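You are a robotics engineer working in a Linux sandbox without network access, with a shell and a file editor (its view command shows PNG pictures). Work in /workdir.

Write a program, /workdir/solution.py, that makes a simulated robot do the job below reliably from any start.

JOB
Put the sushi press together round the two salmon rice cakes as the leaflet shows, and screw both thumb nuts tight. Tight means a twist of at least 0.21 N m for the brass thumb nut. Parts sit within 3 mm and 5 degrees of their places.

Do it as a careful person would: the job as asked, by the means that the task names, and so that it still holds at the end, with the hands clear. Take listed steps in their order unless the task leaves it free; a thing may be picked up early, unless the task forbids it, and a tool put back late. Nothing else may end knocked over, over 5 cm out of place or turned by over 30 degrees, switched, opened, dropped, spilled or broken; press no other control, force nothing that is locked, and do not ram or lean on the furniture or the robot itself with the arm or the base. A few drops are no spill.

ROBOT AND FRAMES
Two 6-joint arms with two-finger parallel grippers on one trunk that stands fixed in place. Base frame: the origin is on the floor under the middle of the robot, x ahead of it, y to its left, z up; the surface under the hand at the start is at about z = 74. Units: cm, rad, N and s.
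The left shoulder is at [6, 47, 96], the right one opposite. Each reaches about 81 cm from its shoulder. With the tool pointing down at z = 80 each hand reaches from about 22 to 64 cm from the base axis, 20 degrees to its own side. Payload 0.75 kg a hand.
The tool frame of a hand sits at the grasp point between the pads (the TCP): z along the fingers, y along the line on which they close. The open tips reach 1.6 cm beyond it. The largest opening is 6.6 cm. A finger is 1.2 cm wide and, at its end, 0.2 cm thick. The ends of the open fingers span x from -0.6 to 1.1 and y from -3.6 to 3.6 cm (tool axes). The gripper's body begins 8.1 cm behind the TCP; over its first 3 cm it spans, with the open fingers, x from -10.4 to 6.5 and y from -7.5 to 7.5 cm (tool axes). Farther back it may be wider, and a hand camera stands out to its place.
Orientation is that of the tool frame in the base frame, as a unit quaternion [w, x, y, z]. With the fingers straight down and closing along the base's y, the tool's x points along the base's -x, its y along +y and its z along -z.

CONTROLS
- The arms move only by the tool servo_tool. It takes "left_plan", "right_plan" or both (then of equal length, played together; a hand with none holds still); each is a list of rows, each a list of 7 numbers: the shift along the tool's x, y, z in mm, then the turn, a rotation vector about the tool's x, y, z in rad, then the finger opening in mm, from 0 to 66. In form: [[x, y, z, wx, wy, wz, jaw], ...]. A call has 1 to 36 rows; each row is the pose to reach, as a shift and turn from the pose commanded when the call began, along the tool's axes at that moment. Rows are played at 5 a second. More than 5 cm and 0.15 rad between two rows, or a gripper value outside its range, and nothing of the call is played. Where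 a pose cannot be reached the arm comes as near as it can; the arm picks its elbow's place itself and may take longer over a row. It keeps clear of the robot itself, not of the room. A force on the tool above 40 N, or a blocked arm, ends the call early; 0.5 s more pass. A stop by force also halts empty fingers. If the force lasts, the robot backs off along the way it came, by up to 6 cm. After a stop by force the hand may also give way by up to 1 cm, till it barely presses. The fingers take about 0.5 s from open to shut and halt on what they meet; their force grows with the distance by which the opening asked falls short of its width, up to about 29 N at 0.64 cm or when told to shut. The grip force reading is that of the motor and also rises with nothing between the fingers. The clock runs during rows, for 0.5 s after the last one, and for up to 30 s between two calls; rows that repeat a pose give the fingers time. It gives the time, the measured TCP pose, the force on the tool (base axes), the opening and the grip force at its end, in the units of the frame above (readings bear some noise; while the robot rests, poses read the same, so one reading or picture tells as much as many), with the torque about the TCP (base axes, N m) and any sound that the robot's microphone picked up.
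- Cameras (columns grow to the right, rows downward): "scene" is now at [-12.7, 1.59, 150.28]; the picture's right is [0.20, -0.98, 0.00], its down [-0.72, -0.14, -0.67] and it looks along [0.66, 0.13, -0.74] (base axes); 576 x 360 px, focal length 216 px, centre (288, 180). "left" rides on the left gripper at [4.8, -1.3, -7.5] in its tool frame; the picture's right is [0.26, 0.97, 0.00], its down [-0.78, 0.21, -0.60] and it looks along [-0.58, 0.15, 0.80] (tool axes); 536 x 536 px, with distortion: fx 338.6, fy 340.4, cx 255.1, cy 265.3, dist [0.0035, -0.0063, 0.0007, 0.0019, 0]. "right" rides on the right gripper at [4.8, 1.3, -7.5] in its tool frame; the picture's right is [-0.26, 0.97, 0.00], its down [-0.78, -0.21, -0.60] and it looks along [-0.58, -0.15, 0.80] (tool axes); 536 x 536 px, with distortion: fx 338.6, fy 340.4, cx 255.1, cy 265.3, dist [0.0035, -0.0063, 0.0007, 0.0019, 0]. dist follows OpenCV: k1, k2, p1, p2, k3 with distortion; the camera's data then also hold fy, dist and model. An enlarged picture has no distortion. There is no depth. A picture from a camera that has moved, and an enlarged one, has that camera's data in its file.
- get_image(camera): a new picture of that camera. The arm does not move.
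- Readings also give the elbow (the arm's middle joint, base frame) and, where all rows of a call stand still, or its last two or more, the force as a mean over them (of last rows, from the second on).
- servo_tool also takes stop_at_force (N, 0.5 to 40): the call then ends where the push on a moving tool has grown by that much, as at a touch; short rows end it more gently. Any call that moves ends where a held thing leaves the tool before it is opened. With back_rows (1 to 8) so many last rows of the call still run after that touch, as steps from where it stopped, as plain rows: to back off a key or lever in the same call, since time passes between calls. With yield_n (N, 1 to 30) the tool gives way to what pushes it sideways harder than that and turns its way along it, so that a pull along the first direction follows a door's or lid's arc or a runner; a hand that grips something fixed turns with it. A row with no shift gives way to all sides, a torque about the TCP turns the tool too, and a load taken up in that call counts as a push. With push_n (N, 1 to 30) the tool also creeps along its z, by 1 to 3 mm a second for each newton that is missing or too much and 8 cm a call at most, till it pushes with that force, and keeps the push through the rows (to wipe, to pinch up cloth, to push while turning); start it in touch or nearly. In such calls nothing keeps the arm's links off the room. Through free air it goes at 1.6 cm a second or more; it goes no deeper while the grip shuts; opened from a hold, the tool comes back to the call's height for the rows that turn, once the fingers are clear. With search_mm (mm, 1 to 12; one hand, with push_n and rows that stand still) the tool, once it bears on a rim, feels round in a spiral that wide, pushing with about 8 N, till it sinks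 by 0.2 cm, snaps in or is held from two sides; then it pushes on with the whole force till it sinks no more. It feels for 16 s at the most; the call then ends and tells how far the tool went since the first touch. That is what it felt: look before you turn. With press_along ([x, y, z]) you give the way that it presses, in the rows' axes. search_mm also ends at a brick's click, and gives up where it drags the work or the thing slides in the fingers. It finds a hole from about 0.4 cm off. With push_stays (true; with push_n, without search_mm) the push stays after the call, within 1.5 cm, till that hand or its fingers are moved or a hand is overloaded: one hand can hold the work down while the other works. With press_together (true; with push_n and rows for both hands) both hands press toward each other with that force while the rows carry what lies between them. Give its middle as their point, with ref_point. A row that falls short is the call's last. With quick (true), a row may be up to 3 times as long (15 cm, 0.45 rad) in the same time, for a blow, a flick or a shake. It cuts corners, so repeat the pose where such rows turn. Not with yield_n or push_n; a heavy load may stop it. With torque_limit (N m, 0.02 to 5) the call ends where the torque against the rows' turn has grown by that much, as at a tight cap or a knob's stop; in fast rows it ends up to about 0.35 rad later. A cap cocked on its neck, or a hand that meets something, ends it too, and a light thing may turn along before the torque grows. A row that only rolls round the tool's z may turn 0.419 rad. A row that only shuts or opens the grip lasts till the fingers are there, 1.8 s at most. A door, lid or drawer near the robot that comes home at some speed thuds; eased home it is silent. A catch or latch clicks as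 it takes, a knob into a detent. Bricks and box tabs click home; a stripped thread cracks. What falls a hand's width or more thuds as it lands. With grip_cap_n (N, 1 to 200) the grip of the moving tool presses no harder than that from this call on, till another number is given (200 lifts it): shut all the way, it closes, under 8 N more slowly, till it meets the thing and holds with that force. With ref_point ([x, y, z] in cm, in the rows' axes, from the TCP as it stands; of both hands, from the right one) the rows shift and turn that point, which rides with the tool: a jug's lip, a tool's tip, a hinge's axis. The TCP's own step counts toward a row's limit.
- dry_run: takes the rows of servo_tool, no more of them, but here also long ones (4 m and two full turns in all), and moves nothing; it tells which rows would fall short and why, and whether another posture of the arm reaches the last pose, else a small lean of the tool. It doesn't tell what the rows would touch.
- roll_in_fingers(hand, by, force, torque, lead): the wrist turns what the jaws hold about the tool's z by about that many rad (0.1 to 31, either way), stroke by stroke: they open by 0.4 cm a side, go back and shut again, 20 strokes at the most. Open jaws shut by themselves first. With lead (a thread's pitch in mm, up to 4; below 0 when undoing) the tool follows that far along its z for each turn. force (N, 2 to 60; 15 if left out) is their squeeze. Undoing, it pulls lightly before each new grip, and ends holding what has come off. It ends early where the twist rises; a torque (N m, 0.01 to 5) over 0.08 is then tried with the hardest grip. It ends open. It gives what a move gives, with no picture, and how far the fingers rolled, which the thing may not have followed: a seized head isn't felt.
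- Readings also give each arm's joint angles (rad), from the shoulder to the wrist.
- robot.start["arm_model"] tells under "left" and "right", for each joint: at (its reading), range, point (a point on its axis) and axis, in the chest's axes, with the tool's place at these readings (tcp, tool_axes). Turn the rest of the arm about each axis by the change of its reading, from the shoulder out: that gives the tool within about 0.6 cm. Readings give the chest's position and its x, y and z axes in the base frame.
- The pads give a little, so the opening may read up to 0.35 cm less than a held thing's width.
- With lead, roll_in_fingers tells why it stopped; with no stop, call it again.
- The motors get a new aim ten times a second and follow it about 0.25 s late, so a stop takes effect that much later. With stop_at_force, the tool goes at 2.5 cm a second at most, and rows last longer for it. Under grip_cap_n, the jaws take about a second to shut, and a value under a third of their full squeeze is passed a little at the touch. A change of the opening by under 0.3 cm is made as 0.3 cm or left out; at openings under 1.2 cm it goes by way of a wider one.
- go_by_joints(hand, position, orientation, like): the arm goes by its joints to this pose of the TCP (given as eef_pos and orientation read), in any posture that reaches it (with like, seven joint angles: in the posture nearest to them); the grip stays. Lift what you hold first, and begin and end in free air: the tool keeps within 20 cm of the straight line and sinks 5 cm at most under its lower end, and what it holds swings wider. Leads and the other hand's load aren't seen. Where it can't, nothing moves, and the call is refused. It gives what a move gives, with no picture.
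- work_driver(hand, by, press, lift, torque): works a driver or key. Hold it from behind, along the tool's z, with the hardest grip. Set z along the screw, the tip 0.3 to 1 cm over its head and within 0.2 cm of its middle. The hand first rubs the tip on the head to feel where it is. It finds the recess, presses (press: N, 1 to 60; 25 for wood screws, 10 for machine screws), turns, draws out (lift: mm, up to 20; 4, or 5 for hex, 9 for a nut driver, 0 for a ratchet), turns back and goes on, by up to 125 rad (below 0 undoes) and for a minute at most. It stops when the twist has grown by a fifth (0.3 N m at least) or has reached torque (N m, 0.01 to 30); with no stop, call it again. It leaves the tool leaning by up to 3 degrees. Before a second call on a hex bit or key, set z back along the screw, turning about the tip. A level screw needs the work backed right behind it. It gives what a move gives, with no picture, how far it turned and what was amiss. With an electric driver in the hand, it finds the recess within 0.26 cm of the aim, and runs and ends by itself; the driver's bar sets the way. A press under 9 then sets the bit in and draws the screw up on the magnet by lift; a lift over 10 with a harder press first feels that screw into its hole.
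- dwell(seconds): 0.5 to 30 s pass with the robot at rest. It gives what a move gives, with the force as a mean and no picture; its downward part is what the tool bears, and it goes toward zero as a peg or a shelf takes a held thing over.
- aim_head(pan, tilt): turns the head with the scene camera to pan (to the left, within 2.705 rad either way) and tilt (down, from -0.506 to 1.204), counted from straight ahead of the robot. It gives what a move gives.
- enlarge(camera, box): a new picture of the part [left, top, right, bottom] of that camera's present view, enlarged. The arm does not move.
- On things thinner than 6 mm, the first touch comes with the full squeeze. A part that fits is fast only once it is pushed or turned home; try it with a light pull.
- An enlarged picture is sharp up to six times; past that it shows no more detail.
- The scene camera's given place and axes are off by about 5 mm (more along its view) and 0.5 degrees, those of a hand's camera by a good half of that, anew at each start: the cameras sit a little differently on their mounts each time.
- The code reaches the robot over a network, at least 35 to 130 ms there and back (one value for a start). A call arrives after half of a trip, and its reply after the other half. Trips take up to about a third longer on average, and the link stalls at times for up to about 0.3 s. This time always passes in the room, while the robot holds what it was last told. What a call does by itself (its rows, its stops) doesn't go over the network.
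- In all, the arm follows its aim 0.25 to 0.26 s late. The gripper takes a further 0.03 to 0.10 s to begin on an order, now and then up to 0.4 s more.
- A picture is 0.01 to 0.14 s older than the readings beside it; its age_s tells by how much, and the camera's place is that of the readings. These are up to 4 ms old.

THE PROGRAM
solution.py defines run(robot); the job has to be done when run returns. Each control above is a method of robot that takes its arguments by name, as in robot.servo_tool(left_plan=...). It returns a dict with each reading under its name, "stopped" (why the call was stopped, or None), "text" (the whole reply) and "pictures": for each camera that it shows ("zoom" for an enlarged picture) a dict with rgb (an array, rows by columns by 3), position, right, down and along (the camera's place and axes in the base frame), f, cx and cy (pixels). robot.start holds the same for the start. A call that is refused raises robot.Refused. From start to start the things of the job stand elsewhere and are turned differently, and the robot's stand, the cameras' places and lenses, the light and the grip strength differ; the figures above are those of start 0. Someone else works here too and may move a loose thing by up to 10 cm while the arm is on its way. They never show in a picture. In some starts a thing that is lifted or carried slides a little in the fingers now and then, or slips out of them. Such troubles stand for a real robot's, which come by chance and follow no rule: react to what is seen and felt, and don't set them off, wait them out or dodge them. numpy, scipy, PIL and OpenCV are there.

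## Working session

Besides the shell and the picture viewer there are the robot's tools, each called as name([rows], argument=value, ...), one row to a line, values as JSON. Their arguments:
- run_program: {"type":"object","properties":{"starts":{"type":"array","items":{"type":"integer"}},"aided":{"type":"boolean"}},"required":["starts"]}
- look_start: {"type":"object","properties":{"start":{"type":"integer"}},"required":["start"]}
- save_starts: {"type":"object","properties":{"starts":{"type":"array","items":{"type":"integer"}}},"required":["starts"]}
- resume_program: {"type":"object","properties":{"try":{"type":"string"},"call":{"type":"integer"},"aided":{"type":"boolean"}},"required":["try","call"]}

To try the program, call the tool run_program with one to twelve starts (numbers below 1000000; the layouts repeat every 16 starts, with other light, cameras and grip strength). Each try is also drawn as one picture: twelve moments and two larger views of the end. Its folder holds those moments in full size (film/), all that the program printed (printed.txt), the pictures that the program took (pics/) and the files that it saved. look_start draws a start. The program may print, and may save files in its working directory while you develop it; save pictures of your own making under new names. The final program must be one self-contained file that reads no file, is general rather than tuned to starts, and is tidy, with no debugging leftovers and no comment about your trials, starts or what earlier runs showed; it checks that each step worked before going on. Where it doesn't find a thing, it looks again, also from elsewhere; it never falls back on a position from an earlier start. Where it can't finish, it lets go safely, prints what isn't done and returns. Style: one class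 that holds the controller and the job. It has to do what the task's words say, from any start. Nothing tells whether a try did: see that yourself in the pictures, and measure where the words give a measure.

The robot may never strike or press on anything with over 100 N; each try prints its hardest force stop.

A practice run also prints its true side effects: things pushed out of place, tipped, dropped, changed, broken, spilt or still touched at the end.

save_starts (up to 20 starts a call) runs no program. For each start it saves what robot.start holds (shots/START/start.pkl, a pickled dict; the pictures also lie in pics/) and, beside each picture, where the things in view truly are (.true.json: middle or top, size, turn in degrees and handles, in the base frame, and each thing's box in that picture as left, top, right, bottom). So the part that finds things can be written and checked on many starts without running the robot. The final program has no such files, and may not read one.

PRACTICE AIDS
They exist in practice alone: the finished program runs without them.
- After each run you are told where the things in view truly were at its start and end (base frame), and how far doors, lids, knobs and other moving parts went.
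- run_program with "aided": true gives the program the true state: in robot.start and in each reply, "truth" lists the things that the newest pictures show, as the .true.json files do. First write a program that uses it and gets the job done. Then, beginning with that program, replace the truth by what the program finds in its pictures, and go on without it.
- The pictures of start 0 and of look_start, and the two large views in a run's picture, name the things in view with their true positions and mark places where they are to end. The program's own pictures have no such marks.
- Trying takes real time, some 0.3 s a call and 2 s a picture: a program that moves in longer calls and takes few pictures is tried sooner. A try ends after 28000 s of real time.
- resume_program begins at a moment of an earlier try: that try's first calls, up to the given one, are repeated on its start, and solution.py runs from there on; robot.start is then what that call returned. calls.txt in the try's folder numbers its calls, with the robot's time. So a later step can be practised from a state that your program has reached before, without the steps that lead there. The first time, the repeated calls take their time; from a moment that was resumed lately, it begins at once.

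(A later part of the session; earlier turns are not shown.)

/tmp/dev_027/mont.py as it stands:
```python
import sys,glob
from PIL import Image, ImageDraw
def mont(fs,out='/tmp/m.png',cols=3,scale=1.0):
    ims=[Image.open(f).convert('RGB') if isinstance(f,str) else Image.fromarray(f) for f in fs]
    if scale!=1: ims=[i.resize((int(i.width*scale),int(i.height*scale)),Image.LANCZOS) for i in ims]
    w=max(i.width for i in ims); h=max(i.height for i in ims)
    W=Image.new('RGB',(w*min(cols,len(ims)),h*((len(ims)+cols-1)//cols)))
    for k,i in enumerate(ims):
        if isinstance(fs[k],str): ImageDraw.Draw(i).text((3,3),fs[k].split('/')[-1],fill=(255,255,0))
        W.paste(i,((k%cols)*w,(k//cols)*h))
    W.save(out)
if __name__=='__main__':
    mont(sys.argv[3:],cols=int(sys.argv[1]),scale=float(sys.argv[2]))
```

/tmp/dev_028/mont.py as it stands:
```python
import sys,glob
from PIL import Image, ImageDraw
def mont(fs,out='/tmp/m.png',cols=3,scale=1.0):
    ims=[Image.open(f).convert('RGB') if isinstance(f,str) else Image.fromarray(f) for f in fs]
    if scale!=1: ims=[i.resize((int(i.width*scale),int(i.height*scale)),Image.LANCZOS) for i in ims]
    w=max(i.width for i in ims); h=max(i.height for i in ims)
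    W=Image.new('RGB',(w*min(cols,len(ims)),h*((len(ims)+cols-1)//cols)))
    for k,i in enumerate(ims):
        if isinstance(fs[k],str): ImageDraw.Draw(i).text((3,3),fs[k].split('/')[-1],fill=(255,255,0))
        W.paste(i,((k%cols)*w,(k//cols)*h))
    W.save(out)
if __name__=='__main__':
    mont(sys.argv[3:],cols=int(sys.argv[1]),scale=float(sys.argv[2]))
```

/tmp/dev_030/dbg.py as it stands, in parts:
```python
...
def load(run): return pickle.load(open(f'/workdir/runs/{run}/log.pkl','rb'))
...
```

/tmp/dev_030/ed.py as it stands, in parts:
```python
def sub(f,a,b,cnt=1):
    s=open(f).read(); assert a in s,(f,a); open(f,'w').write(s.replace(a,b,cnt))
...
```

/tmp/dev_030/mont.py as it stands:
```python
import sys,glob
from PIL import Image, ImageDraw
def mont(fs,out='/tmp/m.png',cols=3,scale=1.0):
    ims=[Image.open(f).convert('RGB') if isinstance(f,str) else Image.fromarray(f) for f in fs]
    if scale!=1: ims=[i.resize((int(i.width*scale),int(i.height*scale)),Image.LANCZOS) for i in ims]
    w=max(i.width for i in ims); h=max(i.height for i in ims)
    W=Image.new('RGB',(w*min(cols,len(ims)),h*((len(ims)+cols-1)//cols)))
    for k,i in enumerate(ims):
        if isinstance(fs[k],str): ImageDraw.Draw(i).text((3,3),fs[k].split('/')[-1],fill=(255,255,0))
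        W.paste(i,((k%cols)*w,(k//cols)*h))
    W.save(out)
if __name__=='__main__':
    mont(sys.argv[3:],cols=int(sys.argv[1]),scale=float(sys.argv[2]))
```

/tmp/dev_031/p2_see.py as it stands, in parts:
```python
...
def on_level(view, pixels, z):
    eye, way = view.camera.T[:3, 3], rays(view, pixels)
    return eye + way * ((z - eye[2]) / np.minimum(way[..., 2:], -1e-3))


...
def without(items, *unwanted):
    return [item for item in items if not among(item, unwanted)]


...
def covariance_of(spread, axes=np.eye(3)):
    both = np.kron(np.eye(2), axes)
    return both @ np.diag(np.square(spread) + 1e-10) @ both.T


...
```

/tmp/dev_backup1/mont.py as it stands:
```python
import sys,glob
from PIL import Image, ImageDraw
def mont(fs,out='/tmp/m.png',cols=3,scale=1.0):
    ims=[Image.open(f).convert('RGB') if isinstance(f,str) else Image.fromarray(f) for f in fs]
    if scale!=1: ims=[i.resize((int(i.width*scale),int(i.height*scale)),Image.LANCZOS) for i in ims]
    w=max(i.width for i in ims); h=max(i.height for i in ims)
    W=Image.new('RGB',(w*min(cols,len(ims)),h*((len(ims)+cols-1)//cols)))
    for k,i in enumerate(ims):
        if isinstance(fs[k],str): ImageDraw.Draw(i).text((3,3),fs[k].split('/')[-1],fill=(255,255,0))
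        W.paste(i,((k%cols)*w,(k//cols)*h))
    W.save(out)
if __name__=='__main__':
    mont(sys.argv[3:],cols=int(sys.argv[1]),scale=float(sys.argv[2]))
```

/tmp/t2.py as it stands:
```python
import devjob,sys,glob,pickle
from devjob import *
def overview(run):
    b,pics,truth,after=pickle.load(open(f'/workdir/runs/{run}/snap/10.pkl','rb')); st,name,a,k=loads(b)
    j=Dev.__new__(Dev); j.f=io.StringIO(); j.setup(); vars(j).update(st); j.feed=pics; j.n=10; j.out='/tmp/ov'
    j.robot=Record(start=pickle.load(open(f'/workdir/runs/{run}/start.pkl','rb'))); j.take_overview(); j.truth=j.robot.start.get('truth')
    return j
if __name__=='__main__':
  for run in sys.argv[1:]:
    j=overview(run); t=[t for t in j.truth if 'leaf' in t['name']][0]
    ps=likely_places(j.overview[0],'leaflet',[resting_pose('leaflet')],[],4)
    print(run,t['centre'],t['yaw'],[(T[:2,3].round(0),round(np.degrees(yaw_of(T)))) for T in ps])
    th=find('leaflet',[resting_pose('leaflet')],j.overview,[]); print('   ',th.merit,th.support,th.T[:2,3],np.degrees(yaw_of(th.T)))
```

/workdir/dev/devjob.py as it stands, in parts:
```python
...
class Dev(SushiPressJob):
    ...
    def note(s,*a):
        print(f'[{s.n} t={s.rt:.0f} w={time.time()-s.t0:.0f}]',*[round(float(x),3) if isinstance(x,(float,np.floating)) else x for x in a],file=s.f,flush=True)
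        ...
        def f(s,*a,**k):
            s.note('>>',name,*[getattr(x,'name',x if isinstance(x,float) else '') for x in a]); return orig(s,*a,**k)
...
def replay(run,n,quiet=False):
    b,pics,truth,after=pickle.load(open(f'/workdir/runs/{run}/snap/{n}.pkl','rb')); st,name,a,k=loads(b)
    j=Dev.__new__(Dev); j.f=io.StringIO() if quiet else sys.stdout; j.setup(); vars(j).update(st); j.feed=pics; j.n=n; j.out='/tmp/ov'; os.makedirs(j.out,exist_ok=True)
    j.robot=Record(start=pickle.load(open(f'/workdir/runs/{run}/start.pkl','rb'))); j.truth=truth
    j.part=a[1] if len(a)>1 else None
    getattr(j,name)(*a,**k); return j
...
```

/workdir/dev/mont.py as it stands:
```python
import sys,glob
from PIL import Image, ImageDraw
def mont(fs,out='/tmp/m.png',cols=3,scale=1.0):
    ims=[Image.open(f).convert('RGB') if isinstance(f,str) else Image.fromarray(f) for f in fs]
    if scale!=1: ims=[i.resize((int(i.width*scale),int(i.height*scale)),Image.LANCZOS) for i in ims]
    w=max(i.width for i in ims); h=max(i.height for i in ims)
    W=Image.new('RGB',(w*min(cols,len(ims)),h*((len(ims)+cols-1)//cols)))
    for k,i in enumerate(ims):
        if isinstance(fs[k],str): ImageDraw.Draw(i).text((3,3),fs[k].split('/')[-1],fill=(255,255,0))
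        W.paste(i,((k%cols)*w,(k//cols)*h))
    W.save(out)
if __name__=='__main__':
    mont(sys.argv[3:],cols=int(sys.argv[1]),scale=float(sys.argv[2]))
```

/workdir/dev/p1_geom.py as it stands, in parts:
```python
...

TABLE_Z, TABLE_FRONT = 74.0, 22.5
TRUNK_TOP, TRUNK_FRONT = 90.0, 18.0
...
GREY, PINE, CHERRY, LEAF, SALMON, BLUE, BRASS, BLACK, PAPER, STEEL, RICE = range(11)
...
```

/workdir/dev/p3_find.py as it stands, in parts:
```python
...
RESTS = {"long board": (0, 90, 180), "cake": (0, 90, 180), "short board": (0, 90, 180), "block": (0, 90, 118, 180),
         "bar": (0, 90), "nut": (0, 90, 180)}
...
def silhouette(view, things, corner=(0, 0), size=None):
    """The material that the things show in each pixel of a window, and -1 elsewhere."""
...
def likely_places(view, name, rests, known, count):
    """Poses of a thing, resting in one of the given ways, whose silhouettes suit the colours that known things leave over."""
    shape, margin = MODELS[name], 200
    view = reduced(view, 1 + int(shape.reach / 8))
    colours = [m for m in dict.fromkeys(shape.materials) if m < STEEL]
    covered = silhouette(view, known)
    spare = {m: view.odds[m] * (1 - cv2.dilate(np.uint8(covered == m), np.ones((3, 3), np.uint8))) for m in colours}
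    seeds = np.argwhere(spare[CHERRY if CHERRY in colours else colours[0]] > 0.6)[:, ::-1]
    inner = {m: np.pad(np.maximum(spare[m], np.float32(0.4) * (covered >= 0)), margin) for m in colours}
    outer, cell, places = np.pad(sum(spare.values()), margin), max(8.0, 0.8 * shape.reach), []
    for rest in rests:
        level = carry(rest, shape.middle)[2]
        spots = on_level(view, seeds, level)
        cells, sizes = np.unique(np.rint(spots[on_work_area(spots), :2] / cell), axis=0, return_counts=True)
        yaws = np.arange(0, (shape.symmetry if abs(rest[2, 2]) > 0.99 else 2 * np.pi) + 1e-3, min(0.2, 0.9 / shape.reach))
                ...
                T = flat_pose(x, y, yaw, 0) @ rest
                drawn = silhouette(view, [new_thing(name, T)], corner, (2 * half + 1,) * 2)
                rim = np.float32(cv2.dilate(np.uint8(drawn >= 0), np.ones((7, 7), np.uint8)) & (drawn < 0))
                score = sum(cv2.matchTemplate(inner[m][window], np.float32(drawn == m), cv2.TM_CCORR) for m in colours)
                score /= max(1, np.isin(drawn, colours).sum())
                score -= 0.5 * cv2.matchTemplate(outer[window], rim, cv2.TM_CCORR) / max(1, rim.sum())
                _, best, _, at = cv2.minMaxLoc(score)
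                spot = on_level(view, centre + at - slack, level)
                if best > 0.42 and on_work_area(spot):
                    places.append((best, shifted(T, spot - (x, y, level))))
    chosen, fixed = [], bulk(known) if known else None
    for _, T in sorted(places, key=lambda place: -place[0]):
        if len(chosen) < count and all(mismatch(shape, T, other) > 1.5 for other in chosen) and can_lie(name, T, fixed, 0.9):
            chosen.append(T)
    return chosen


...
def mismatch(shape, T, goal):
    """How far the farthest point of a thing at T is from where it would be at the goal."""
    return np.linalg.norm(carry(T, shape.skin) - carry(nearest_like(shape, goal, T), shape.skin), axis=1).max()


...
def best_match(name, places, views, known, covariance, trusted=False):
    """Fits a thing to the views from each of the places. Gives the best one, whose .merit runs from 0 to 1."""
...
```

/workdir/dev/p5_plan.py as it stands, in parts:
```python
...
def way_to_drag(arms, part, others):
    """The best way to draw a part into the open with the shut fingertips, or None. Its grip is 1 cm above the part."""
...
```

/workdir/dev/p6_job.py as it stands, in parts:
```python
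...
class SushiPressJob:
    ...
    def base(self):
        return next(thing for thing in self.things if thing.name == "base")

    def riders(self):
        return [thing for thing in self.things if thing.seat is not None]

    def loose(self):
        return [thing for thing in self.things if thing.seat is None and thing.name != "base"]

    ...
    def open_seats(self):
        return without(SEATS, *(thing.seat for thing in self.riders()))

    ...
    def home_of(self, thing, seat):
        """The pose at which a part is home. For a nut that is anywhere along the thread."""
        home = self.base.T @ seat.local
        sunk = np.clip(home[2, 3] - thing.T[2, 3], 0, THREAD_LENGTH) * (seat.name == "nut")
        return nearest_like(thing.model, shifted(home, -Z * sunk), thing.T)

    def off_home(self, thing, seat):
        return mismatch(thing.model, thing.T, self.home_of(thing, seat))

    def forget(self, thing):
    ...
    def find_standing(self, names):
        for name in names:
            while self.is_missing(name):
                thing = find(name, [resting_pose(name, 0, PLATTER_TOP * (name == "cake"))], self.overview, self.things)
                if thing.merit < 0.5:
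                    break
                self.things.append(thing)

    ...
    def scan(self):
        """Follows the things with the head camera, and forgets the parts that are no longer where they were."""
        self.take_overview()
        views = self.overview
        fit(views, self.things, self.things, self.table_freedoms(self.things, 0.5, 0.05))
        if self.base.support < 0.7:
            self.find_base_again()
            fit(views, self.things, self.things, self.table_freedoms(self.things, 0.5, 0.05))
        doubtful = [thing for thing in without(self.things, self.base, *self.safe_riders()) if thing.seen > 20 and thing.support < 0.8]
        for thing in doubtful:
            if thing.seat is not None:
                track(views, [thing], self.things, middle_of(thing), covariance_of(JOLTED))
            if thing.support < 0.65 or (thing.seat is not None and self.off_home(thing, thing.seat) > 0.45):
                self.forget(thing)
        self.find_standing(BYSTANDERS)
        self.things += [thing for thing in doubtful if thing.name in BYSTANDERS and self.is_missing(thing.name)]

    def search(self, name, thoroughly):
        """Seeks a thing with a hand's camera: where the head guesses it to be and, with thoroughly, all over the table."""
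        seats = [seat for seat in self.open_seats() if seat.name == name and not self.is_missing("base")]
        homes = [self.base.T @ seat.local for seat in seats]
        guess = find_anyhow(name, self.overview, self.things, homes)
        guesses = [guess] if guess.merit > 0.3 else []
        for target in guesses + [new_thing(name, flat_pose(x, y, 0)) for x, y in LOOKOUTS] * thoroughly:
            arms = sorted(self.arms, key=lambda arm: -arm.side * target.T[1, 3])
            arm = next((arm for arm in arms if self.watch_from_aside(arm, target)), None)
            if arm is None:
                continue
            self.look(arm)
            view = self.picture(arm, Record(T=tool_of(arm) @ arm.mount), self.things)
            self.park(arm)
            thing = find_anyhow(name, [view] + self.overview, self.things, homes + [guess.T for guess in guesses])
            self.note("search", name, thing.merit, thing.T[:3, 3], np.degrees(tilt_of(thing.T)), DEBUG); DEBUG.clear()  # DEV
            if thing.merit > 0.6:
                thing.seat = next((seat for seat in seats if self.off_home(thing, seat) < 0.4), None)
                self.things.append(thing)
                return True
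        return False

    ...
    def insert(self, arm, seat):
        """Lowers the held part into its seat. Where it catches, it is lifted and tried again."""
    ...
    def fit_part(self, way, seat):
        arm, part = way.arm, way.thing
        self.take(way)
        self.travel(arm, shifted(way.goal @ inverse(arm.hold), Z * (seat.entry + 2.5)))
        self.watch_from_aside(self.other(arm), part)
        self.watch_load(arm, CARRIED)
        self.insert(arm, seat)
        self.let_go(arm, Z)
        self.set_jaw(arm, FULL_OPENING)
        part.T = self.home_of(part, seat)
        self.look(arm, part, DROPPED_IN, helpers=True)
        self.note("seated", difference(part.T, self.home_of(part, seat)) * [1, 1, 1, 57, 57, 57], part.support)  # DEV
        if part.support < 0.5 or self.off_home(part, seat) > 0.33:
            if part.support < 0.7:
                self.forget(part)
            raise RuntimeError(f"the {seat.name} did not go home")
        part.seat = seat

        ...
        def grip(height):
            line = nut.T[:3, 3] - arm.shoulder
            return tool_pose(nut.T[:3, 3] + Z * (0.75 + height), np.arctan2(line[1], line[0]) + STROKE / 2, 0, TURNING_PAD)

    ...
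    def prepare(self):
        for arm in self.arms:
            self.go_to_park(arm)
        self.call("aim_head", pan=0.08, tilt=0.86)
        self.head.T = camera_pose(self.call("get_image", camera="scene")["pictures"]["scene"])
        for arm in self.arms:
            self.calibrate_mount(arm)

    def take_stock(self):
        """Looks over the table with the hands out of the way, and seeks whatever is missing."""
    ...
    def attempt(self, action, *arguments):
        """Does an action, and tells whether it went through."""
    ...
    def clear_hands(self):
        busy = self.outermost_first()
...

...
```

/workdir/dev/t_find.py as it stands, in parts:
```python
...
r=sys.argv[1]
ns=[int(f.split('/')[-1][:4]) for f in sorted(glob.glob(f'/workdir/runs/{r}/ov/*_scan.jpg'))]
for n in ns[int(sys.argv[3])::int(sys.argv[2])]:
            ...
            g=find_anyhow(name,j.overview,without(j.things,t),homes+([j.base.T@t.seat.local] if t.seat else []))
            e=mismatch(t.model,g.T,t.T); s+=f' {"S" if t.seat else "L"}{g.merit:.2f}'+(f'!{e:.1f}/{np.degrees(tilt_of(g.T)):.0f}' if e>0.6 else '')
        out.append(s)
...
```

```bash
cd /workdir/dev; sed -i "s/t=\[t for t in j.truth if 'leaf' in t\['name'\]\]\[0\]/t=([t for t in j.truth if 'leaf' in t['name'] or 'card' in t['name']]+[dict(centre=0,yaw=0)])[0]/" /tmp/t2.py; ./py /tmp/t2.py 028_start0 028_start4 031_start32 031_start34 031_start36 031_start41 031_start43; ./py -c "
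import pickle; print([t['name'] for t in pickle.load(open('/workdir/runs/031_start32/start.pkl','rb'))['truth']])"; diff /tmp/dev_028/p3_find.py p3_find.py | head -60
```

```text
028_start0 0 0 [(array([82., 18.]), 95), (array([82., 18.]), 91), (array([82., 18.]), 99), (array([82., 18.]), 87)]
    0.7006331961077524 0.9037656903765691 [82.18 17.42] 92.52921530080529
028_start4 [78.5, -4.5, 87.3] -90.0 [(array([82., -2.]), 93), (array([84., -6.]), 106), (array([82., -6.]), 101), (array([82., -2.]), 89)]
    0.6092247828158387 0.8354838709677419 [79.08 -4.66] 89.5057451988203
031_start32 0 0 [(array([88., 17.]), 124), (array([88., 17.]), 116), (array([88., 17.]), 120), (array([88., 17.]), 128)]
    0.25119928812144054 0.3127962085308057 [87.07 16.86] 126.55832722099831
031_start34 0 0 [(array([87., -1.]), 120), (array([87., -1.]), 114), (array([85., -1.]), 116), (array([87., -1.]), 124)]
    0.38505588041250954 0.5192307692307693 [83.59 -0.78] 105.44557176028552
031_start36 0 0 [(array([86., -6.]), 114), (array([86., -5.]), 116), (array([86., -6.]), 122), (array([86., -5.]), 120)]
    0.24943808886397037 0.3127413127413127 [84.46 -4.71] 115.94945343677713
031_start41 0 0 [(array([88., 38.]), 95)]
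    0.08355026654460829 0.13973799126637554 [86.6  38.47] 93.78388808530104
031_start43 0 0 [(array([87.,  5.]), 83), (array([87.,  6.]), 85), (array([87.,  6.]), 81), (array([87.,  6.]), 77)]
    0.6619123374199062 0.8695652173913043 [85.16  4.21] 84.9255627539186
['sushi press base', 'long slotted board', 'salmon rice cake', 'pressing block', 'long slotted board', 'salmon rice cake', 'pressing block', 'short slotted board', 'short slotted board', 'short slotted board', 'clamp bar', 'brass thumb nut', 'brass thumb nut', 'blue oblong platter']
4a5
> BYSTANDERS = ("leaflet", "platter")
33c34
<     return (points[..., 0] > TABLE_FRONT) & (points[..., 0] < 88) & (np.abs(points[..., 1] - 5) < 58)
---
>     return (points[..., 0] > TABLE_FRONT) & (points[..., 0] < 88) & (np.abs(points[..., 1] - 5) < 63)
49c50
<     seeds = np.argwhere(spare[colours[-1]] > 0.6)[:, ::-1]
---
>     seeds = np.argwhere(spare[CHERRY if CHERRY in colours else colours[0]] > 0.6)[:, ::-1]
100,101c101,102
< def colour_share(view, thing, things):
<     """How well the pixels in which the thing should show suit its colours."""
---
> def colour_share(view, thing, known):
>     """How well the pixels in which the thing should show suit its colours. Those that known things explain count less."""
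105,107c106,109
<     reach, material = first_hit(eye, targets, [thing], 0.08)
<     shown = (reach < first_hit(eye, targets, without(things, thing))[0]) & (material < STEEL)
<     return odds_at(view, material[shown], pixels[shown]).mean() if shown.any() else 0.0
---
>     (reach, material), (behind, background) = first_hit(eye, targets, [thing], 0.08), first_hit(eye, targets, known)
>     coloured = np.isfinite(reach) & (material < STEEL)
>     suits = np.minimum(1.5 * odds_at(view, material, pixels), np.where(background == material, 0.4, 1))
>     return suits[coloured & (reach < behind)].sum() / max(np.sum(coloured & (reach < behind)), 0.35 * coloured.sum(), 1)
112,113c114,115
<     body = bulk([new_thing(name, T)])
<     gap = body.points[:, 2].min() - TABLE_Z if fixed is None else gap_between(body, np.eye(4), fixed, 2)
---
>     body, lifts = bulk([new_thing(name, T)]), (0, PLATTER_TOP / 2 * (name != "platter"))
>     gap = 0 if fixed is None else min(gap_between(body, pose(Z * lift), fixed, 2) for lift in lifts)
117c119
< def best_match(name, places, views, known, covariance):
---
> def best_match(name, places, views, known, covariance, trusted=False):
123,124c125,126
<         if thing.seen > 10 and can_lie(name, thing.T, fixed, 0.4):
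<             thing.merit = thing.support * colour_share(views[0], thing, known + [thing])
---
>         if thing.seen > 10 and (can_lie(name, thing.T, fixed, 0.35) or (trusted and mismatch(thing.model, thing.T, T) < 0.9)):
>             thing.merit = thing.support * colour_share(views[0], thing, known)
135,136c137,138
< def find_anyhow(name, views, known, homes):
<     """Like find, for a part that may be at one of its homes, or lie in any way on the table or on other things."""
---
> def find_anyhow(name, views, known, hints):
>     """Like find, for a part that may be at one of the hinted poses, or lie in any way on the table or on other things."""
139c141,142
<     best = max(find(name, rests, views, known), best_match(name, homes, views, known, anyhow / 4), key=lambda thing: thing.merit)
---
>     best = max(find(name, rests, views, known), best_match(name, hints, views, known, anyhow / 4, trusted=True),
>                key=lambda thing: thing.merit)
```

save_starts(starts=[200,201,202,203,204,205,206,207,1208,2209,3210,4211,55212,66213,777214,888215,999216,123217,31218,719])

```text
shots/200: start.pkl, pics/000_scene.true.json, pics/000_right.true.json, pics/000_left.true.json
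shots/201: start.pkl, pics/000_scene.true.json, pics/000_right.true.json, pics/000_left.true.json
shots/202: start.pkl, pics/000_scene.true.json, pics/000_right.true.json, pics/000_left.true.json
shots/203: start.pkl, pics/000_scene.true.json, pics/000_right.true.json, pics/000_left.true.json
shots/204: start.pkl, pics/000_scene.true.json, pics/000_right.true.json, pics/000_left.true.json
shots/205: start.pkl, pics/000_scene.true.json, pics/000_right.true.json, pics/000_left.true.json
shots/206: start.pkl, pics/000_scene.true.json, pics/000_right.true.json, pics/000_left.true.json
shots/207: start.pkl, pics/000_scene.true.json, pics/000_right.true.json, pics/000_left.true.json
shots/1208: start.pkl, pics/000_scene.true.json, pics/000_right.true.json, pics/000_left.true.json
shots/2209: start.pkl, pics/000_scene.true.json, pics/000_right.true.json, pics/000_left.true.json
shots/3210: start.pkl, pics/000_scene.true.json, pics/000_right.true.json, pics/000_left.true.json
shots/4211: start.pkl, pics/000_scene.true.json, pics/000_right.true.json, pics/000_left.true.json
shots/55212: start.pkl, pics/000_scene.true.json, pics/000_right.true.json, pics/000_left.true.json
shots/66213: start.pkl, pics/000_scene.true.json, pics/000_right.true.json, pics/000_left.true.json
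shots/777214: start.pkl, pics/000_scene.true.json, pics/000_right.true.json, pics/000_left.true.json
shots/888215: start.pkl, pics/000_scene.true.json, pics/000_right.true.json, pics/000_left.true.json
shots/999216: start.pkl, pics/000_scene.true.json, pics/000_right.true.json, pics/000_left.true.json
shots/123217: start.pkl, pics/000_scene.true.json, pics/000_right.true.json, pics/000_left.true.json
shots/31218: start.pkl, pics/000_scene.true.json, pics/000_right.true.json, pics/000_left.true.json
shots/719: start.pkl, pics/000_scene.true.json, pics/000_right.true.json, pics/000_left.true.json
```

```bash
cd /workdir; dev/py dev/mont.py 4 0.8 $(for s in 200 201 202 203 204 205 206 207 1208 2209 3210 4211 55212 66213 777214 888215 999216 123217 31218 719; do echo shots/$s/pics/000_scene.png; done)
```

```text
(no output)
```

View /tmp/m.png

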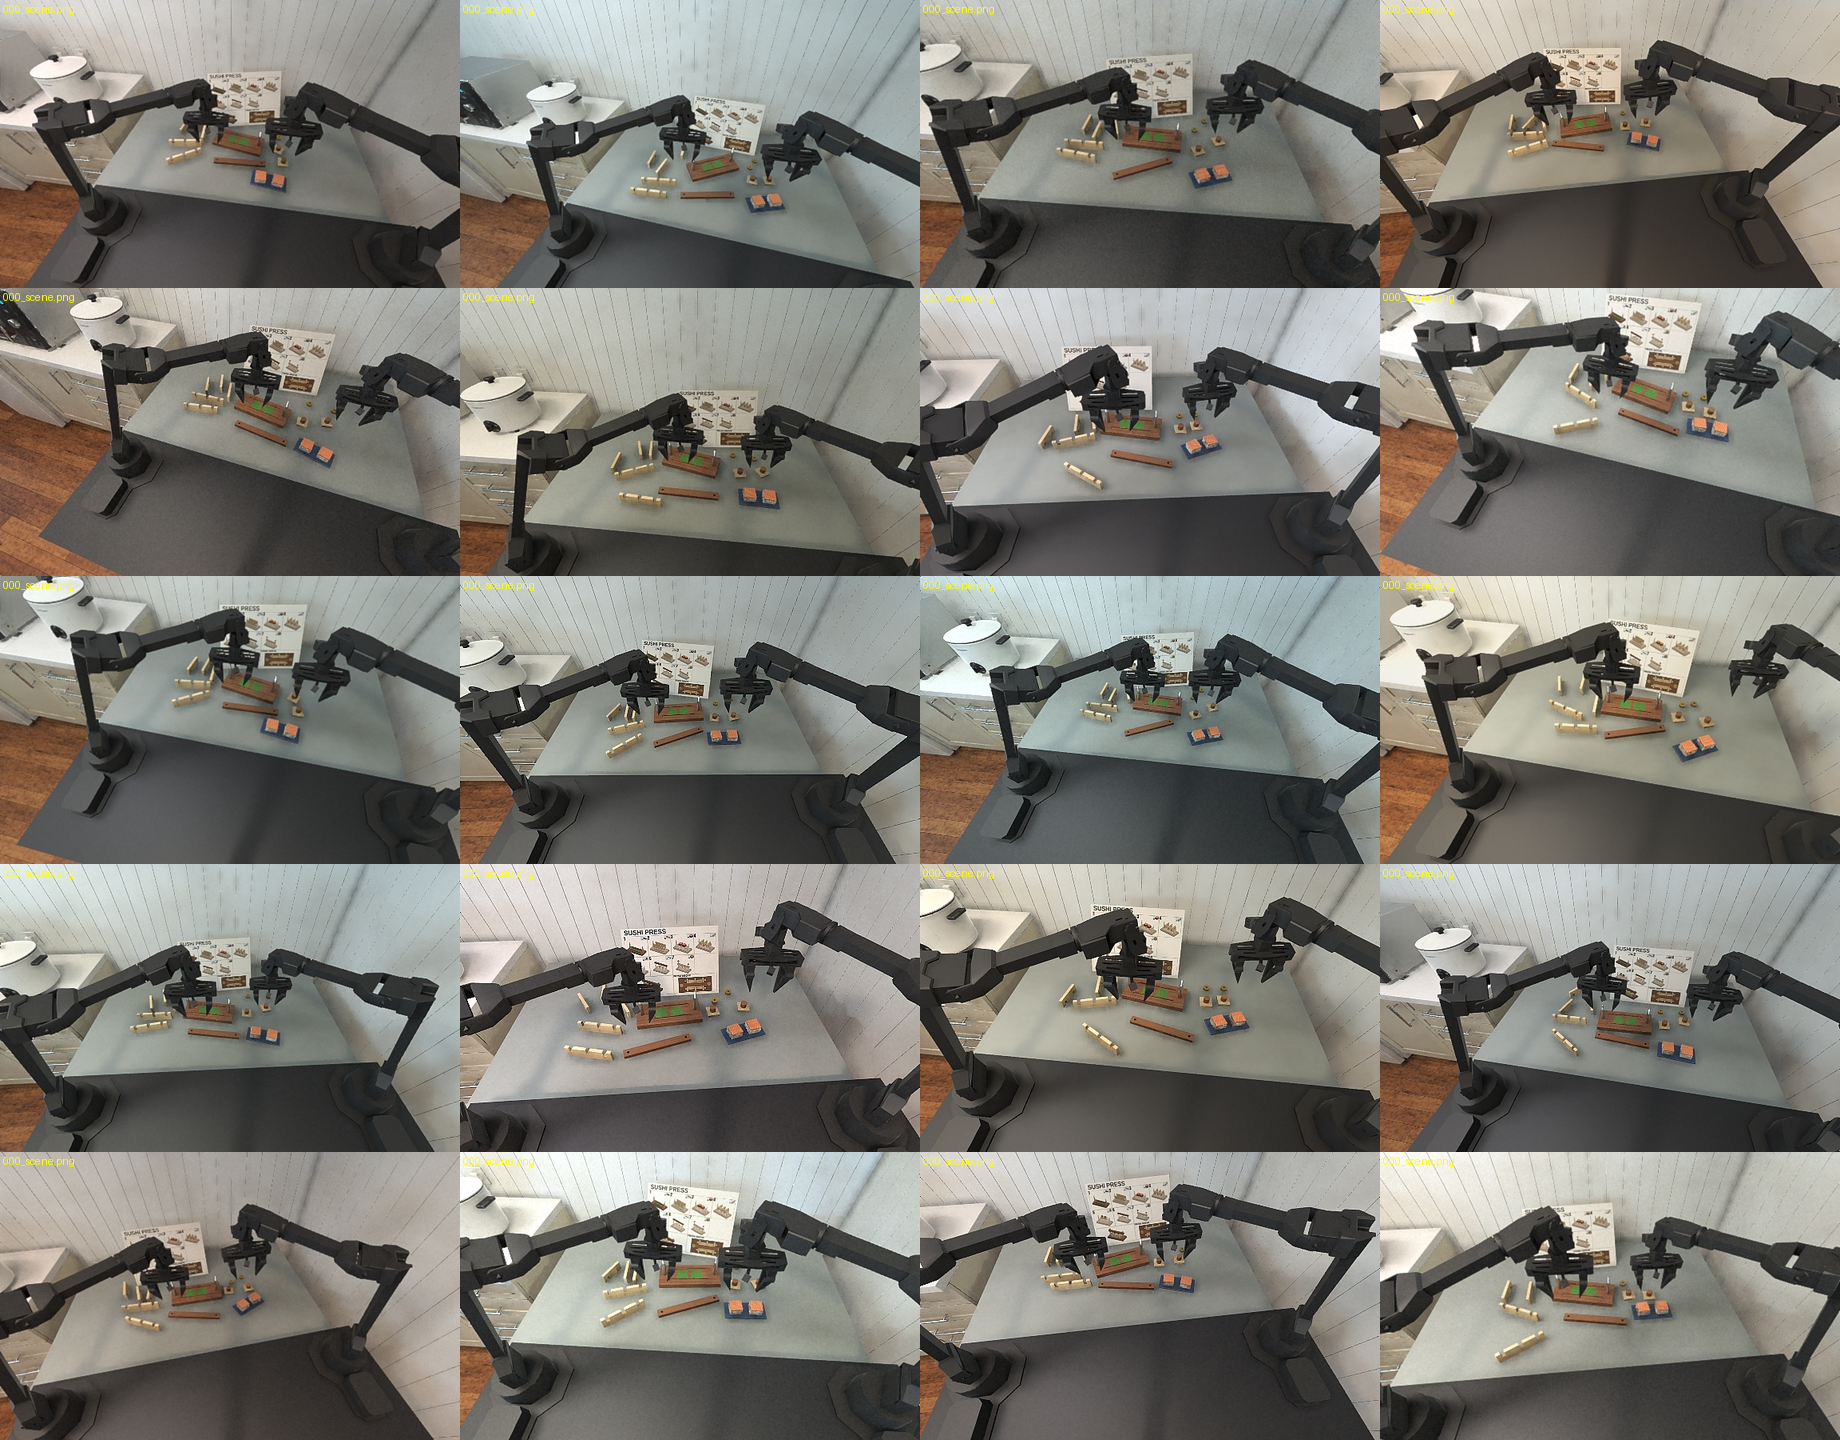

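```bash
cd /workdir/dev; cat > /tmp/e3.py <<'EOF'
import sys; sys.path.insert(0,'/workdir/dev')
from ed import *
sub('p1_geom.py','TABLE_Z, TABLE_FRONT = 74.0, 22.5','TABLE_Z, TABLE_FRONT, TABLE_BACK = 74.0, 22.5, 95.0')
sub('p3_find.py','''    covered = silhouette(view, known)
''','''    wall = on_level(view, np.dstack(np.meshgrid(*map(np.arange, view.size))), TABLE_Z)[..., 0] > TABLE_BACK
    covered = np.where(wall, PAPER, silhouette(view, known))
''')
EOF
python3 /tmp/e3.py; ./py /tmp/t2.py $(cd ../runs; ls -d 028_* 029_* 031_*) | paste - - | awk '{print $1, $(NF-5), $(NF-4), $(NF-3),$(NF-2),$(NF-1),$NF}' | cut -c1-110 | sed 's/\([0-9]\.[0-9][0-9]\)[0-9]*/\1/g'
```

```text
028_start0 [] 0.0 0.0 [0. 0.] 0.0
028_start1 [] 0.0 0.0 [0. 0.] 0.0
028_start10 [] 0.0 0.0 [0. 0.] 0.0
028_start11 [] 0.0 0.0 [0. 0.] 0.0
028_start12 [] 0.0 0.0 [0. 0.] 0.0
028_start13 95)] 0.67 0.90 [81.85 -5.63] 93.77
028_start14 [] 0.0 0.0 [0. 0.] 0.0
028_start15 [] 0.0 0.0 [0. 0.] 0.0
028_start2 [] 0.0 0.0 [0. 0.] 0.0
028_start3 [] 0.0 0.0 [0. 0.] 0.0
028_start4 87)] 0.60 0.82 [79.08 -4.66] 89.50
028_start8 97)] 0.61 0.83 [80.52 5.11] 102.20
029_start32 0.62 0.82 [81.35 15.6 ] 93.19
029_start33 79)] 0.68 0.88 [83.74 6.31] 79.67
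029_start34 101)] 0.61 0.84 [81.5 -0.78] 96.55
029_start35 75)] 0.60 0.79 [79.62 2.55] 83.94
029_start36 93)] 0.57 0.76 [79.23 -4.92] 89.68
029_start37 97)] 0.66 0.89 [78.4 2.65] 90.93
029_start38 87)] 0.66 0.87 [80.4 -5.84] 81.77
029_start39 0.54 0.74 [78.97 -6. ] 90.00
029_start40 105)] 0.70 0.92 [84.15 6.29] 103.05
029_start41 [] 0.0 0.0 [0. 0.] 0.0
029_start42 105)] 0.64 0.85 [83.29 7.18] 101.70
029_start43 [] 0.0 0.0 [0. 0.] 0.0
031_start32 91)] 0.62 0.81 [81.35 15.59] 93.19
031_start33 81)] 0.69 0.89 [83.74 6.29] 79.67
031_start34 101)] 0.61 0.84 [81.5 -0.78] 96.57
031_start35 75)] 0.58 0.77 [79.63 2.54] 83.93
031_start36 93)] 0.58 0.76 [79.23 -4.92] 89.67
031_start37 87)] 0.66 0.89 [78.4 2.65] 90.93
031_start38 87)] 0.66 0.88 [80.41 -5.86] 81.77
031_start39 0.54 0.74 [78.97 -6. ] 90.00
031_start40 105)] 0.70 0.92 [84.15 6.29] 103.06
031_start41 [] 0.0 0.0 [0. 0.] 0.0
031_start42 105)] 0.64 0.85 [83.29 7.18] 101.70
031_start43 [] 0.0 0.0 [0. 0.] 0.0
```

```bash
cd /workdir/dev; sed -i 's/if best > 0.42 and on_work_area(spot):/if best > 0.3 and on_work_area(spot):/' p3_find.py; sed -i 's/^    chosen, fixed = \[\], bulk(known) if known else None/    SC[:]=sorted([round(p[0],2) for p in places])[::-1][:3]  # DEV\n&/' p3_find.py; echo "SC = []  # DEV" >> p3_find.py; sed -i "s/print(run,t\['centre'\].*/print(run,p3_find.SC,end=' ')/" /tmp/t2.py;  ./py /tmp/t2.py $(cd ../runs; ls -d 028_* 029_* 031_*) | sed 's/\([0-9]\.[0-9][0-9]\)[0-9]*/\1/g'
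```

```text
028_start0 [0.4, 0.4, 0.4]     0.70 0.90 [82.18 17.41] 92.51
028_start1 [0.39, 0.39, 0.39]     0.70 0.92 [83.85  6.82] 80.31
028_start10 [0.37, 0.37, 0.37]     0.66 0.92 [84.17  6.1 ] 101.32
028_start11 [0.37, 0.37, 0.37]     0.70 0.93 [85.28  2.1 ] 84.86
028_start12 [0.39, 0.39, 0.38]     0.69 0.92 [84.51  4.57] 94.59
028_start13 [0.42, 0.42, 0.42]     0.67 0.90 [81.85 -5.63] 93.77
028_start14 [0.42, 0.42, 0.42]     0.66 0.87 [80.59 16.8 ] 88.38
028_start15 [0.37, 0.36, 0.36]     0.67 0.91 [85.67 10.22] 93.72
028_start2 [0.39, 0.39, 0.39]     0.68 0.94 [82.76 -2.44] 95.75
028_start3 [0.42, 0.42, 0.41]     0.68 0.90 [81.93  0.82] 83.87
028_start4 [0.45, 0.45, 0.44]     0.60 0.82 [79.08 -4.66] 89.50
028_start8 [0.42, 0.42, 0.42]     0.61 0.83 [80.52  5.11] 102.20
029_start32 [0.43, 0.43, 0.43]     0.62 0.82 [81.35 15.6 ] 93.19
029_start33 [0.43, 0.42, 0.42]     0.68 0.88 [83.74  6.31] 79.67
029_start34 [0.42, 0.42, 0.42]     0.61 0.84 [81.5  -0.78] 96.55
029_start35 [0.45, 0.45, 0.44]     0.60 0.79 [79.62  2.55] 83.94
029_start36 [0.45, 0.45, 0.44]     0.57 0.76 [79.23 -4.92] 89.68
029_start37 [0.45, 0.45, 0.45]     0.66 0.89 [78.4   2.65] 90.93
029_start38 [0.45, 0.45, 0.45]     0.66 0.87 [80.4  -5.84] 81.77
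029_start39 [0.44, 0.44, 0.44]     0.54 0.74 [78.97 -6.  ] 90.00
029_start40 [0.42, 0.42, 0.42]     0.70 0.92 [84.15  6.29] 103.05
029_start41 [0.36, 0.36, 0.36]     0.66 0.88 [86.4  -0.14] 85.62
029_start42 [0.43, 0.43, 0.42]     0.64 0.85 [83.29  7.18] 101.70
029_start43 [0.41, 0.4, 0.4]     0.66 0.86 [85.17  4.22] 84.94
031_start32 [0.43, 0.43, 0.43]     0.62 0.81 [81.35 15.59] 93.19
031_start33 [0.43, 0.43, 0.43]     0.69 0.89 [83.74  6.29] 79.67
031_start34 [0.42, 0.42, 0.42]     0.61 0.84 [81.5  -0.78] 96.57
031_start35 [0.45, 0.44, 0.44]     0.58 0.77 [79.63  2.54] 83.93
031_start36 [0.45, 0.45, 0.44]     0.58 0.76 [79.23 -4.92] 89.67
031_start37 [0.45, 0.45, 0.45]     0.66 0.89 [78.4   2.65] 90.93
031_start38 [0.45, 0.45, 0.45]     0.66 0.88 [80.41 -5.86] 81.77
031_start39 [0.44, 0.44, 0.44]     0.54 0.74 [78.97 -6.  ] 90.00
031_start40 [0.42, 0.42, 0.42]     0.70 0.92 [84.15  6.29] 103.06
031_start41 [0.36, 0.36, 0.36]     0.66 0.88 [86.39 -0.13] 85.65
031_start42 [0.43, 0.43, 0.42]     0.64 0.85 [83.29  7.18] 101.70
031_start43 [0.41, 0.4, 0.4]     0.66 0.86 [85.17  4.22] 84.93
```

```bash
cd /workdir/dev; sed -i '/^    SC\[:\]/d; /^SC = /d' p3_find.py; sed -i 's/(points\[..., 0\] < 88)/(points[..., 0] < 90)/' p3_find.py; sed -i 's/if thing.merit < 0.5:/if thing.merit < (0.4 if name in BYSTANDERS else 0.5):/' p6_job.py
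cat > t_home.py <<'EOF'
"""homes hypotheses: seated parts should be found at their homes, empty homes not.  t_home.py RUN..."""
from devjob import *
import glob
Dev.overlay=lambda s,t:None
for r in sys.argv[1:]:
  ns=[int(f.split('/')[-1][:4]) for f in sorted(glob.glob(f'/workdir/runs/{r}/ov/*_scan.jpg'))]
  for n in ns[3:]:
    j=replay(r,n,True); out=[]
    cov=covariance_of([0.7, 0.7, 0.4, 0.15, 0.15, 0.2])/4
    for name in RESTS:
        homes=[j.base.T@s.local for s in j.open_seats() if s.name==name]
        s=name[:2]
        if homes: s+=f' e{best_match(name,homes,j.overview,j.things,cov,True).merit:.2f}'
        for t in [t for t in j.riders() if t.name==name]:
            g=best_match(name,homes+[j.base.T@t.seat.local],j.overview,without(j.things,t),cov,True); e=j.off_home(g,t.seat)
            s+=f' S{g.merit:.2f}'+(f'!{e:.1f}' if e>0.4 and g.merit>0 else '')
        out.append(s)
    print(n,' | '.join(out),flush=True)
EOF
(./py t_home.py 028_start3 > /tmp/h1.txt 2>&1 &); ./py t_home.py 031_start42 > /tmp/h2.txt 2>&1; sleep 5; cat /tmp/h1.txt /tmp/h2.txt
```

```text
122 lo e0.00 S0.99 | ca e0.01 | sh e0.00 | bl e0.02 | ba e0.00 | nu e0.00
170 lo S0.99 S0.98 | ca e0.00 | sh e0.01 | bl e0.00 | ba e0.00 | nu e0.00
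236 lo S0.99 S0.90 | ca e0.00 S1.00 | sh e0.00 | bl e0.02 | ba e0.00 | nu e0.00
310 lo S0.98 S0.74 | ca S1.00 S1.00 | sh e0.02 | bl e0.01 | ba e0.00 | nu e0.00
366 lo S0.99 S0.77 | ca S0.95 S0.82 | sh e0.00 S0.78 | bl e0.02 | ba e0.00 | nu e0.00
425 lo S0.97 S0.79 | ca S0.82 S0.81 | sh e0.00 S0.79 S0.74 | bl e0.02 | ba e0.00 | nu e0.00
488 lo S0.98 S0.79 | ca S0.87 S0.67 | sh S0.79 S0.70 S0.74 | bl e0.02 | ba e0.00 | nu e0.00
535 lo S0.93 S0.86 | ca S0.00 S0.93 | sh S0.79 S0.74 S0.72 | bl e0.02 S0.94 | ba e0.00 | nu e0.00
584 lo S0.92 S0.97 | ca S0.00 S0.00 | sh S0.79 S0.75 S0.77 | bl S0.94 S0.92 | ba e0.00 | nu e0.00
643 lo S0.93 S0.00 | ca S0.00 S0.00 | sh S0.77 S0.80 S0.78 | bl S0.97 S0.94 | ba S0.80 | nu e0.00
678 lo S0.93 S0.00 | ca S0.00 S0.00 | sh S0.78 S0.79 S0.78 | bl S0.96 S0.94 | ba S0.79 | nu e0.00
727 lo S0.92 S0.00 | ca S0.00 S0.00 | sh S0.78 S0.77 S0.78 | bl S0.96 S0.96 | ba S0.78 | nu e0.00 S0.83
868 lo S0.92 S0.00 | ca S0.00 S0.00 | sh S0.81 S0.82 S0.76 | bl S0.97 S0.95 | ba S0.77 | nu e0.00 S0.76
905 lo S0.93 S0.00 | ca S0.00 S0.00 | sh S0.81 S0.81 S0.77 | bl S0.96 S0.96 | ba S0.77 | nu e0.00 S0.73
952 lo S0.92 S0.00 | ca S0.00 S0.00 | sh S0.81 S0.82 S0.75 | bl S0.96 S0.94 | ba S0.77 | nu S0.72 S0.96
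1076 lo S0.92 S0.00 | ca S0.00 S0.00 | sh S0.80 S0.82 S0.83 | bl S0.98 S0.93 | ba S0.75 | nu S0.77 S0.82
123 lo e0.00 S0.97 | ca e0.01 | sh e0.01 | bl e0.02 | ba e0.00 | nu e0.00
173 lo S0.96 S0.98 | ca e0.00 | sh e0.02 | bl e0.00 | ba e0.00 | nu e0.00
240 lo S0.91 S0.97 | ca e0.00 S1.00 | sh e0.01 | bl e0.02 | ba e0.00 | nu e0.00
308 lo S0.77 S0.97 | ca S0.98 S1.00 | sh e0.04 | bl e0.02 | ba e0.00 | nu e0.00
374 lo S0.78 S0.97 | ca S1.00 S0.93 | sh e0.00 S0.73 | bl e0.02 | ba e0.00 | nu e0.00
431 lo S0.79 S0.97 | ca S0.97 S0.88 | sh e0.00 S0.73 S0.71 | bl e0.02 | ba e0.00 | nu e0.00
457 lo S0.57 S0.71 | ca S0.97 S0.81 | sh e0.00 S0.76 S0.71 | bl e0.01 | ba e0.00 | nu e0.00
502 lo S0.78 S0.97 | ca S0.90 S0.91 | sh e0.00 S0.73 S0.71 | bl e0.02 | ba e0.00 | nu e0.00
577 lo S0.80 S0.97 | ca S0.94 S0.92 | sh S0.72 S0.72 S0.77 | bl e0.02 | ba e0.00 | nu e0.00
624 lo S0.87 S0.95 | ca S0.92 S0.00 | sh S0.76 S0.72 S0.77 | bl e0.01 S0.91 | ba e0.00 | nu e0.00
670 lo S0.90 S0.93 | ca S0.00 S0.00 | sh S0.75 S0.77 S0.77 | bl S0.89 S0.91 | ba e0.00 | nu e0.00
729 lo S0.00 S0.94 | ca S0.00 S0.00 | sh S0.77 S0.77 S0.79 | bl S0.94 S0.97 | ba S0.79 | nu e0.00
765 lo S0.00 S0.94 | ca S0.00 S0.00 | sh S0.79 S0.80 S0.77 | bl S0.95 S0.97 | ba S0.78 | nu e0.00
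814 lo S0.00 S0.93 | ca S0.00 S0.00 | sh S0.79 S0.80 S0.79 | bl S0.95 S0.98 | ba S0.79 | nu e0.00 S0.91
958 lo S0.00 S0.94 | ca S0.00 S0.00 | sh S0.79 S0.79 S0.83 | bl S0.93 S0.97 | ba S0.78 | nu e0.00 S0.78!0.4
993 lo S0.00 S0.93 | ca S0.00 S0.00 | sh S0.79 S0.80 S0.83 | bl S0.93 S0.96 | ba S0.79 | nu e0.00 S0.77!0.4
1021 lo S0.00 S0.93 | ca S0.00 S0.00 | sh S0.79 S0.79 S0.82 | bl S0.94 S0.97 | ba S0.78 | nu e0.00 S0.77!0.4
1064 lo S0.00 S0.92 | ca S0.00 S0.00 | sh S0.79 S0.76 S0.81 | bl S0.95 S0.97 | ba S0.79 | nu e0.00 S0.79!0.4
1115 lo S0.00 S0.94 | ca S0.00 S0.00 | sh S0.79 S0.81 S0.81 | bl S0.94 S0.98 | ba S0.78 | nu S0.78!0.4 S0.97
1249 lo S0.00 S0.92 | ca S0.00 S0.00 | sh S0.77 S0.75 S0.80 | bl S0.95 S0.99 | ba S0.79 | nu S0.73!0.4 S0.82
```

```bash
cd /workdir/dev; cat > /tmp/e4.py <<'EOF'
import sys; sys.path.insert(0,'/workdir/dev')
from ed import *
sub('p6_job.py','''    def off_home(self, thing, seat):
        return mismatch(thing.model, thing.T, self.home_of(thing, seat))
''','''    def is_home(self, thing, seat, tolerance):
        """A nut is judged more leniently, since it cannot be near its home without being on the stud."""
        return mismatch(thing.model, thing.T, self.home_of(thing, seat)) < tolerance + 0.25 * (seat.name == "nut")
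''')
sub('p6_job.py','self.off_home(thing, thing.seat) > 0.45','not self.is_home(thing, thing.seat, 0.45)')
sub('p6_job.py','if self.off_home(thing, seat) < 0.4)','if self.is_home(thing, seat, 0.4))')
sub('p6_job.py','self.off_home(part, seat) > 0.33','not self.is_home(part, seat, 0.33)')
sub('t_home.py','j.off_home(g,t.seat)','mismatch(g.model,g.T,j.home_of(g,t.seat))')
EOF
python3 /tmp/e4.py; grep -n off_home *.py; cat > /workdir/solution.py <<'EOF'
import sys; sys.path.insert(0,'/workdir/dev')
import devjob
from devjob import *
def script(j):
    j.prepare(); j.take_stock()
    def tr(n): return [(t['centre'],t['yaw'],t['tilt']) for t in j.truth if n in t['name']]
    for name,key in (('bar','bar'),('block','block'),('nut','nut')):
        part=min((t for t in j.loose() if t.name==name),key=lambda t:t.T[0,3])
        way=way_to_drag(j.arms,part,without(j.things,part))
        if way is None: j.note('NO DRAG',name); continue
        j.note('DRAG',name,way.arm.name,way.goal[:3,3]-part.T[:3,3],'tilt',np.degrees(np.arccos(-(part.T@way.grip.T)[2,2])),tr(key))
        if not j.attempt(j.drag,way): j.clear_hands()
        j.take_stock(); j.note('DRAGGED',tr(key))
def run(robot): devjob.run(robot,script)
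EOF
```

```text
(no output)
```

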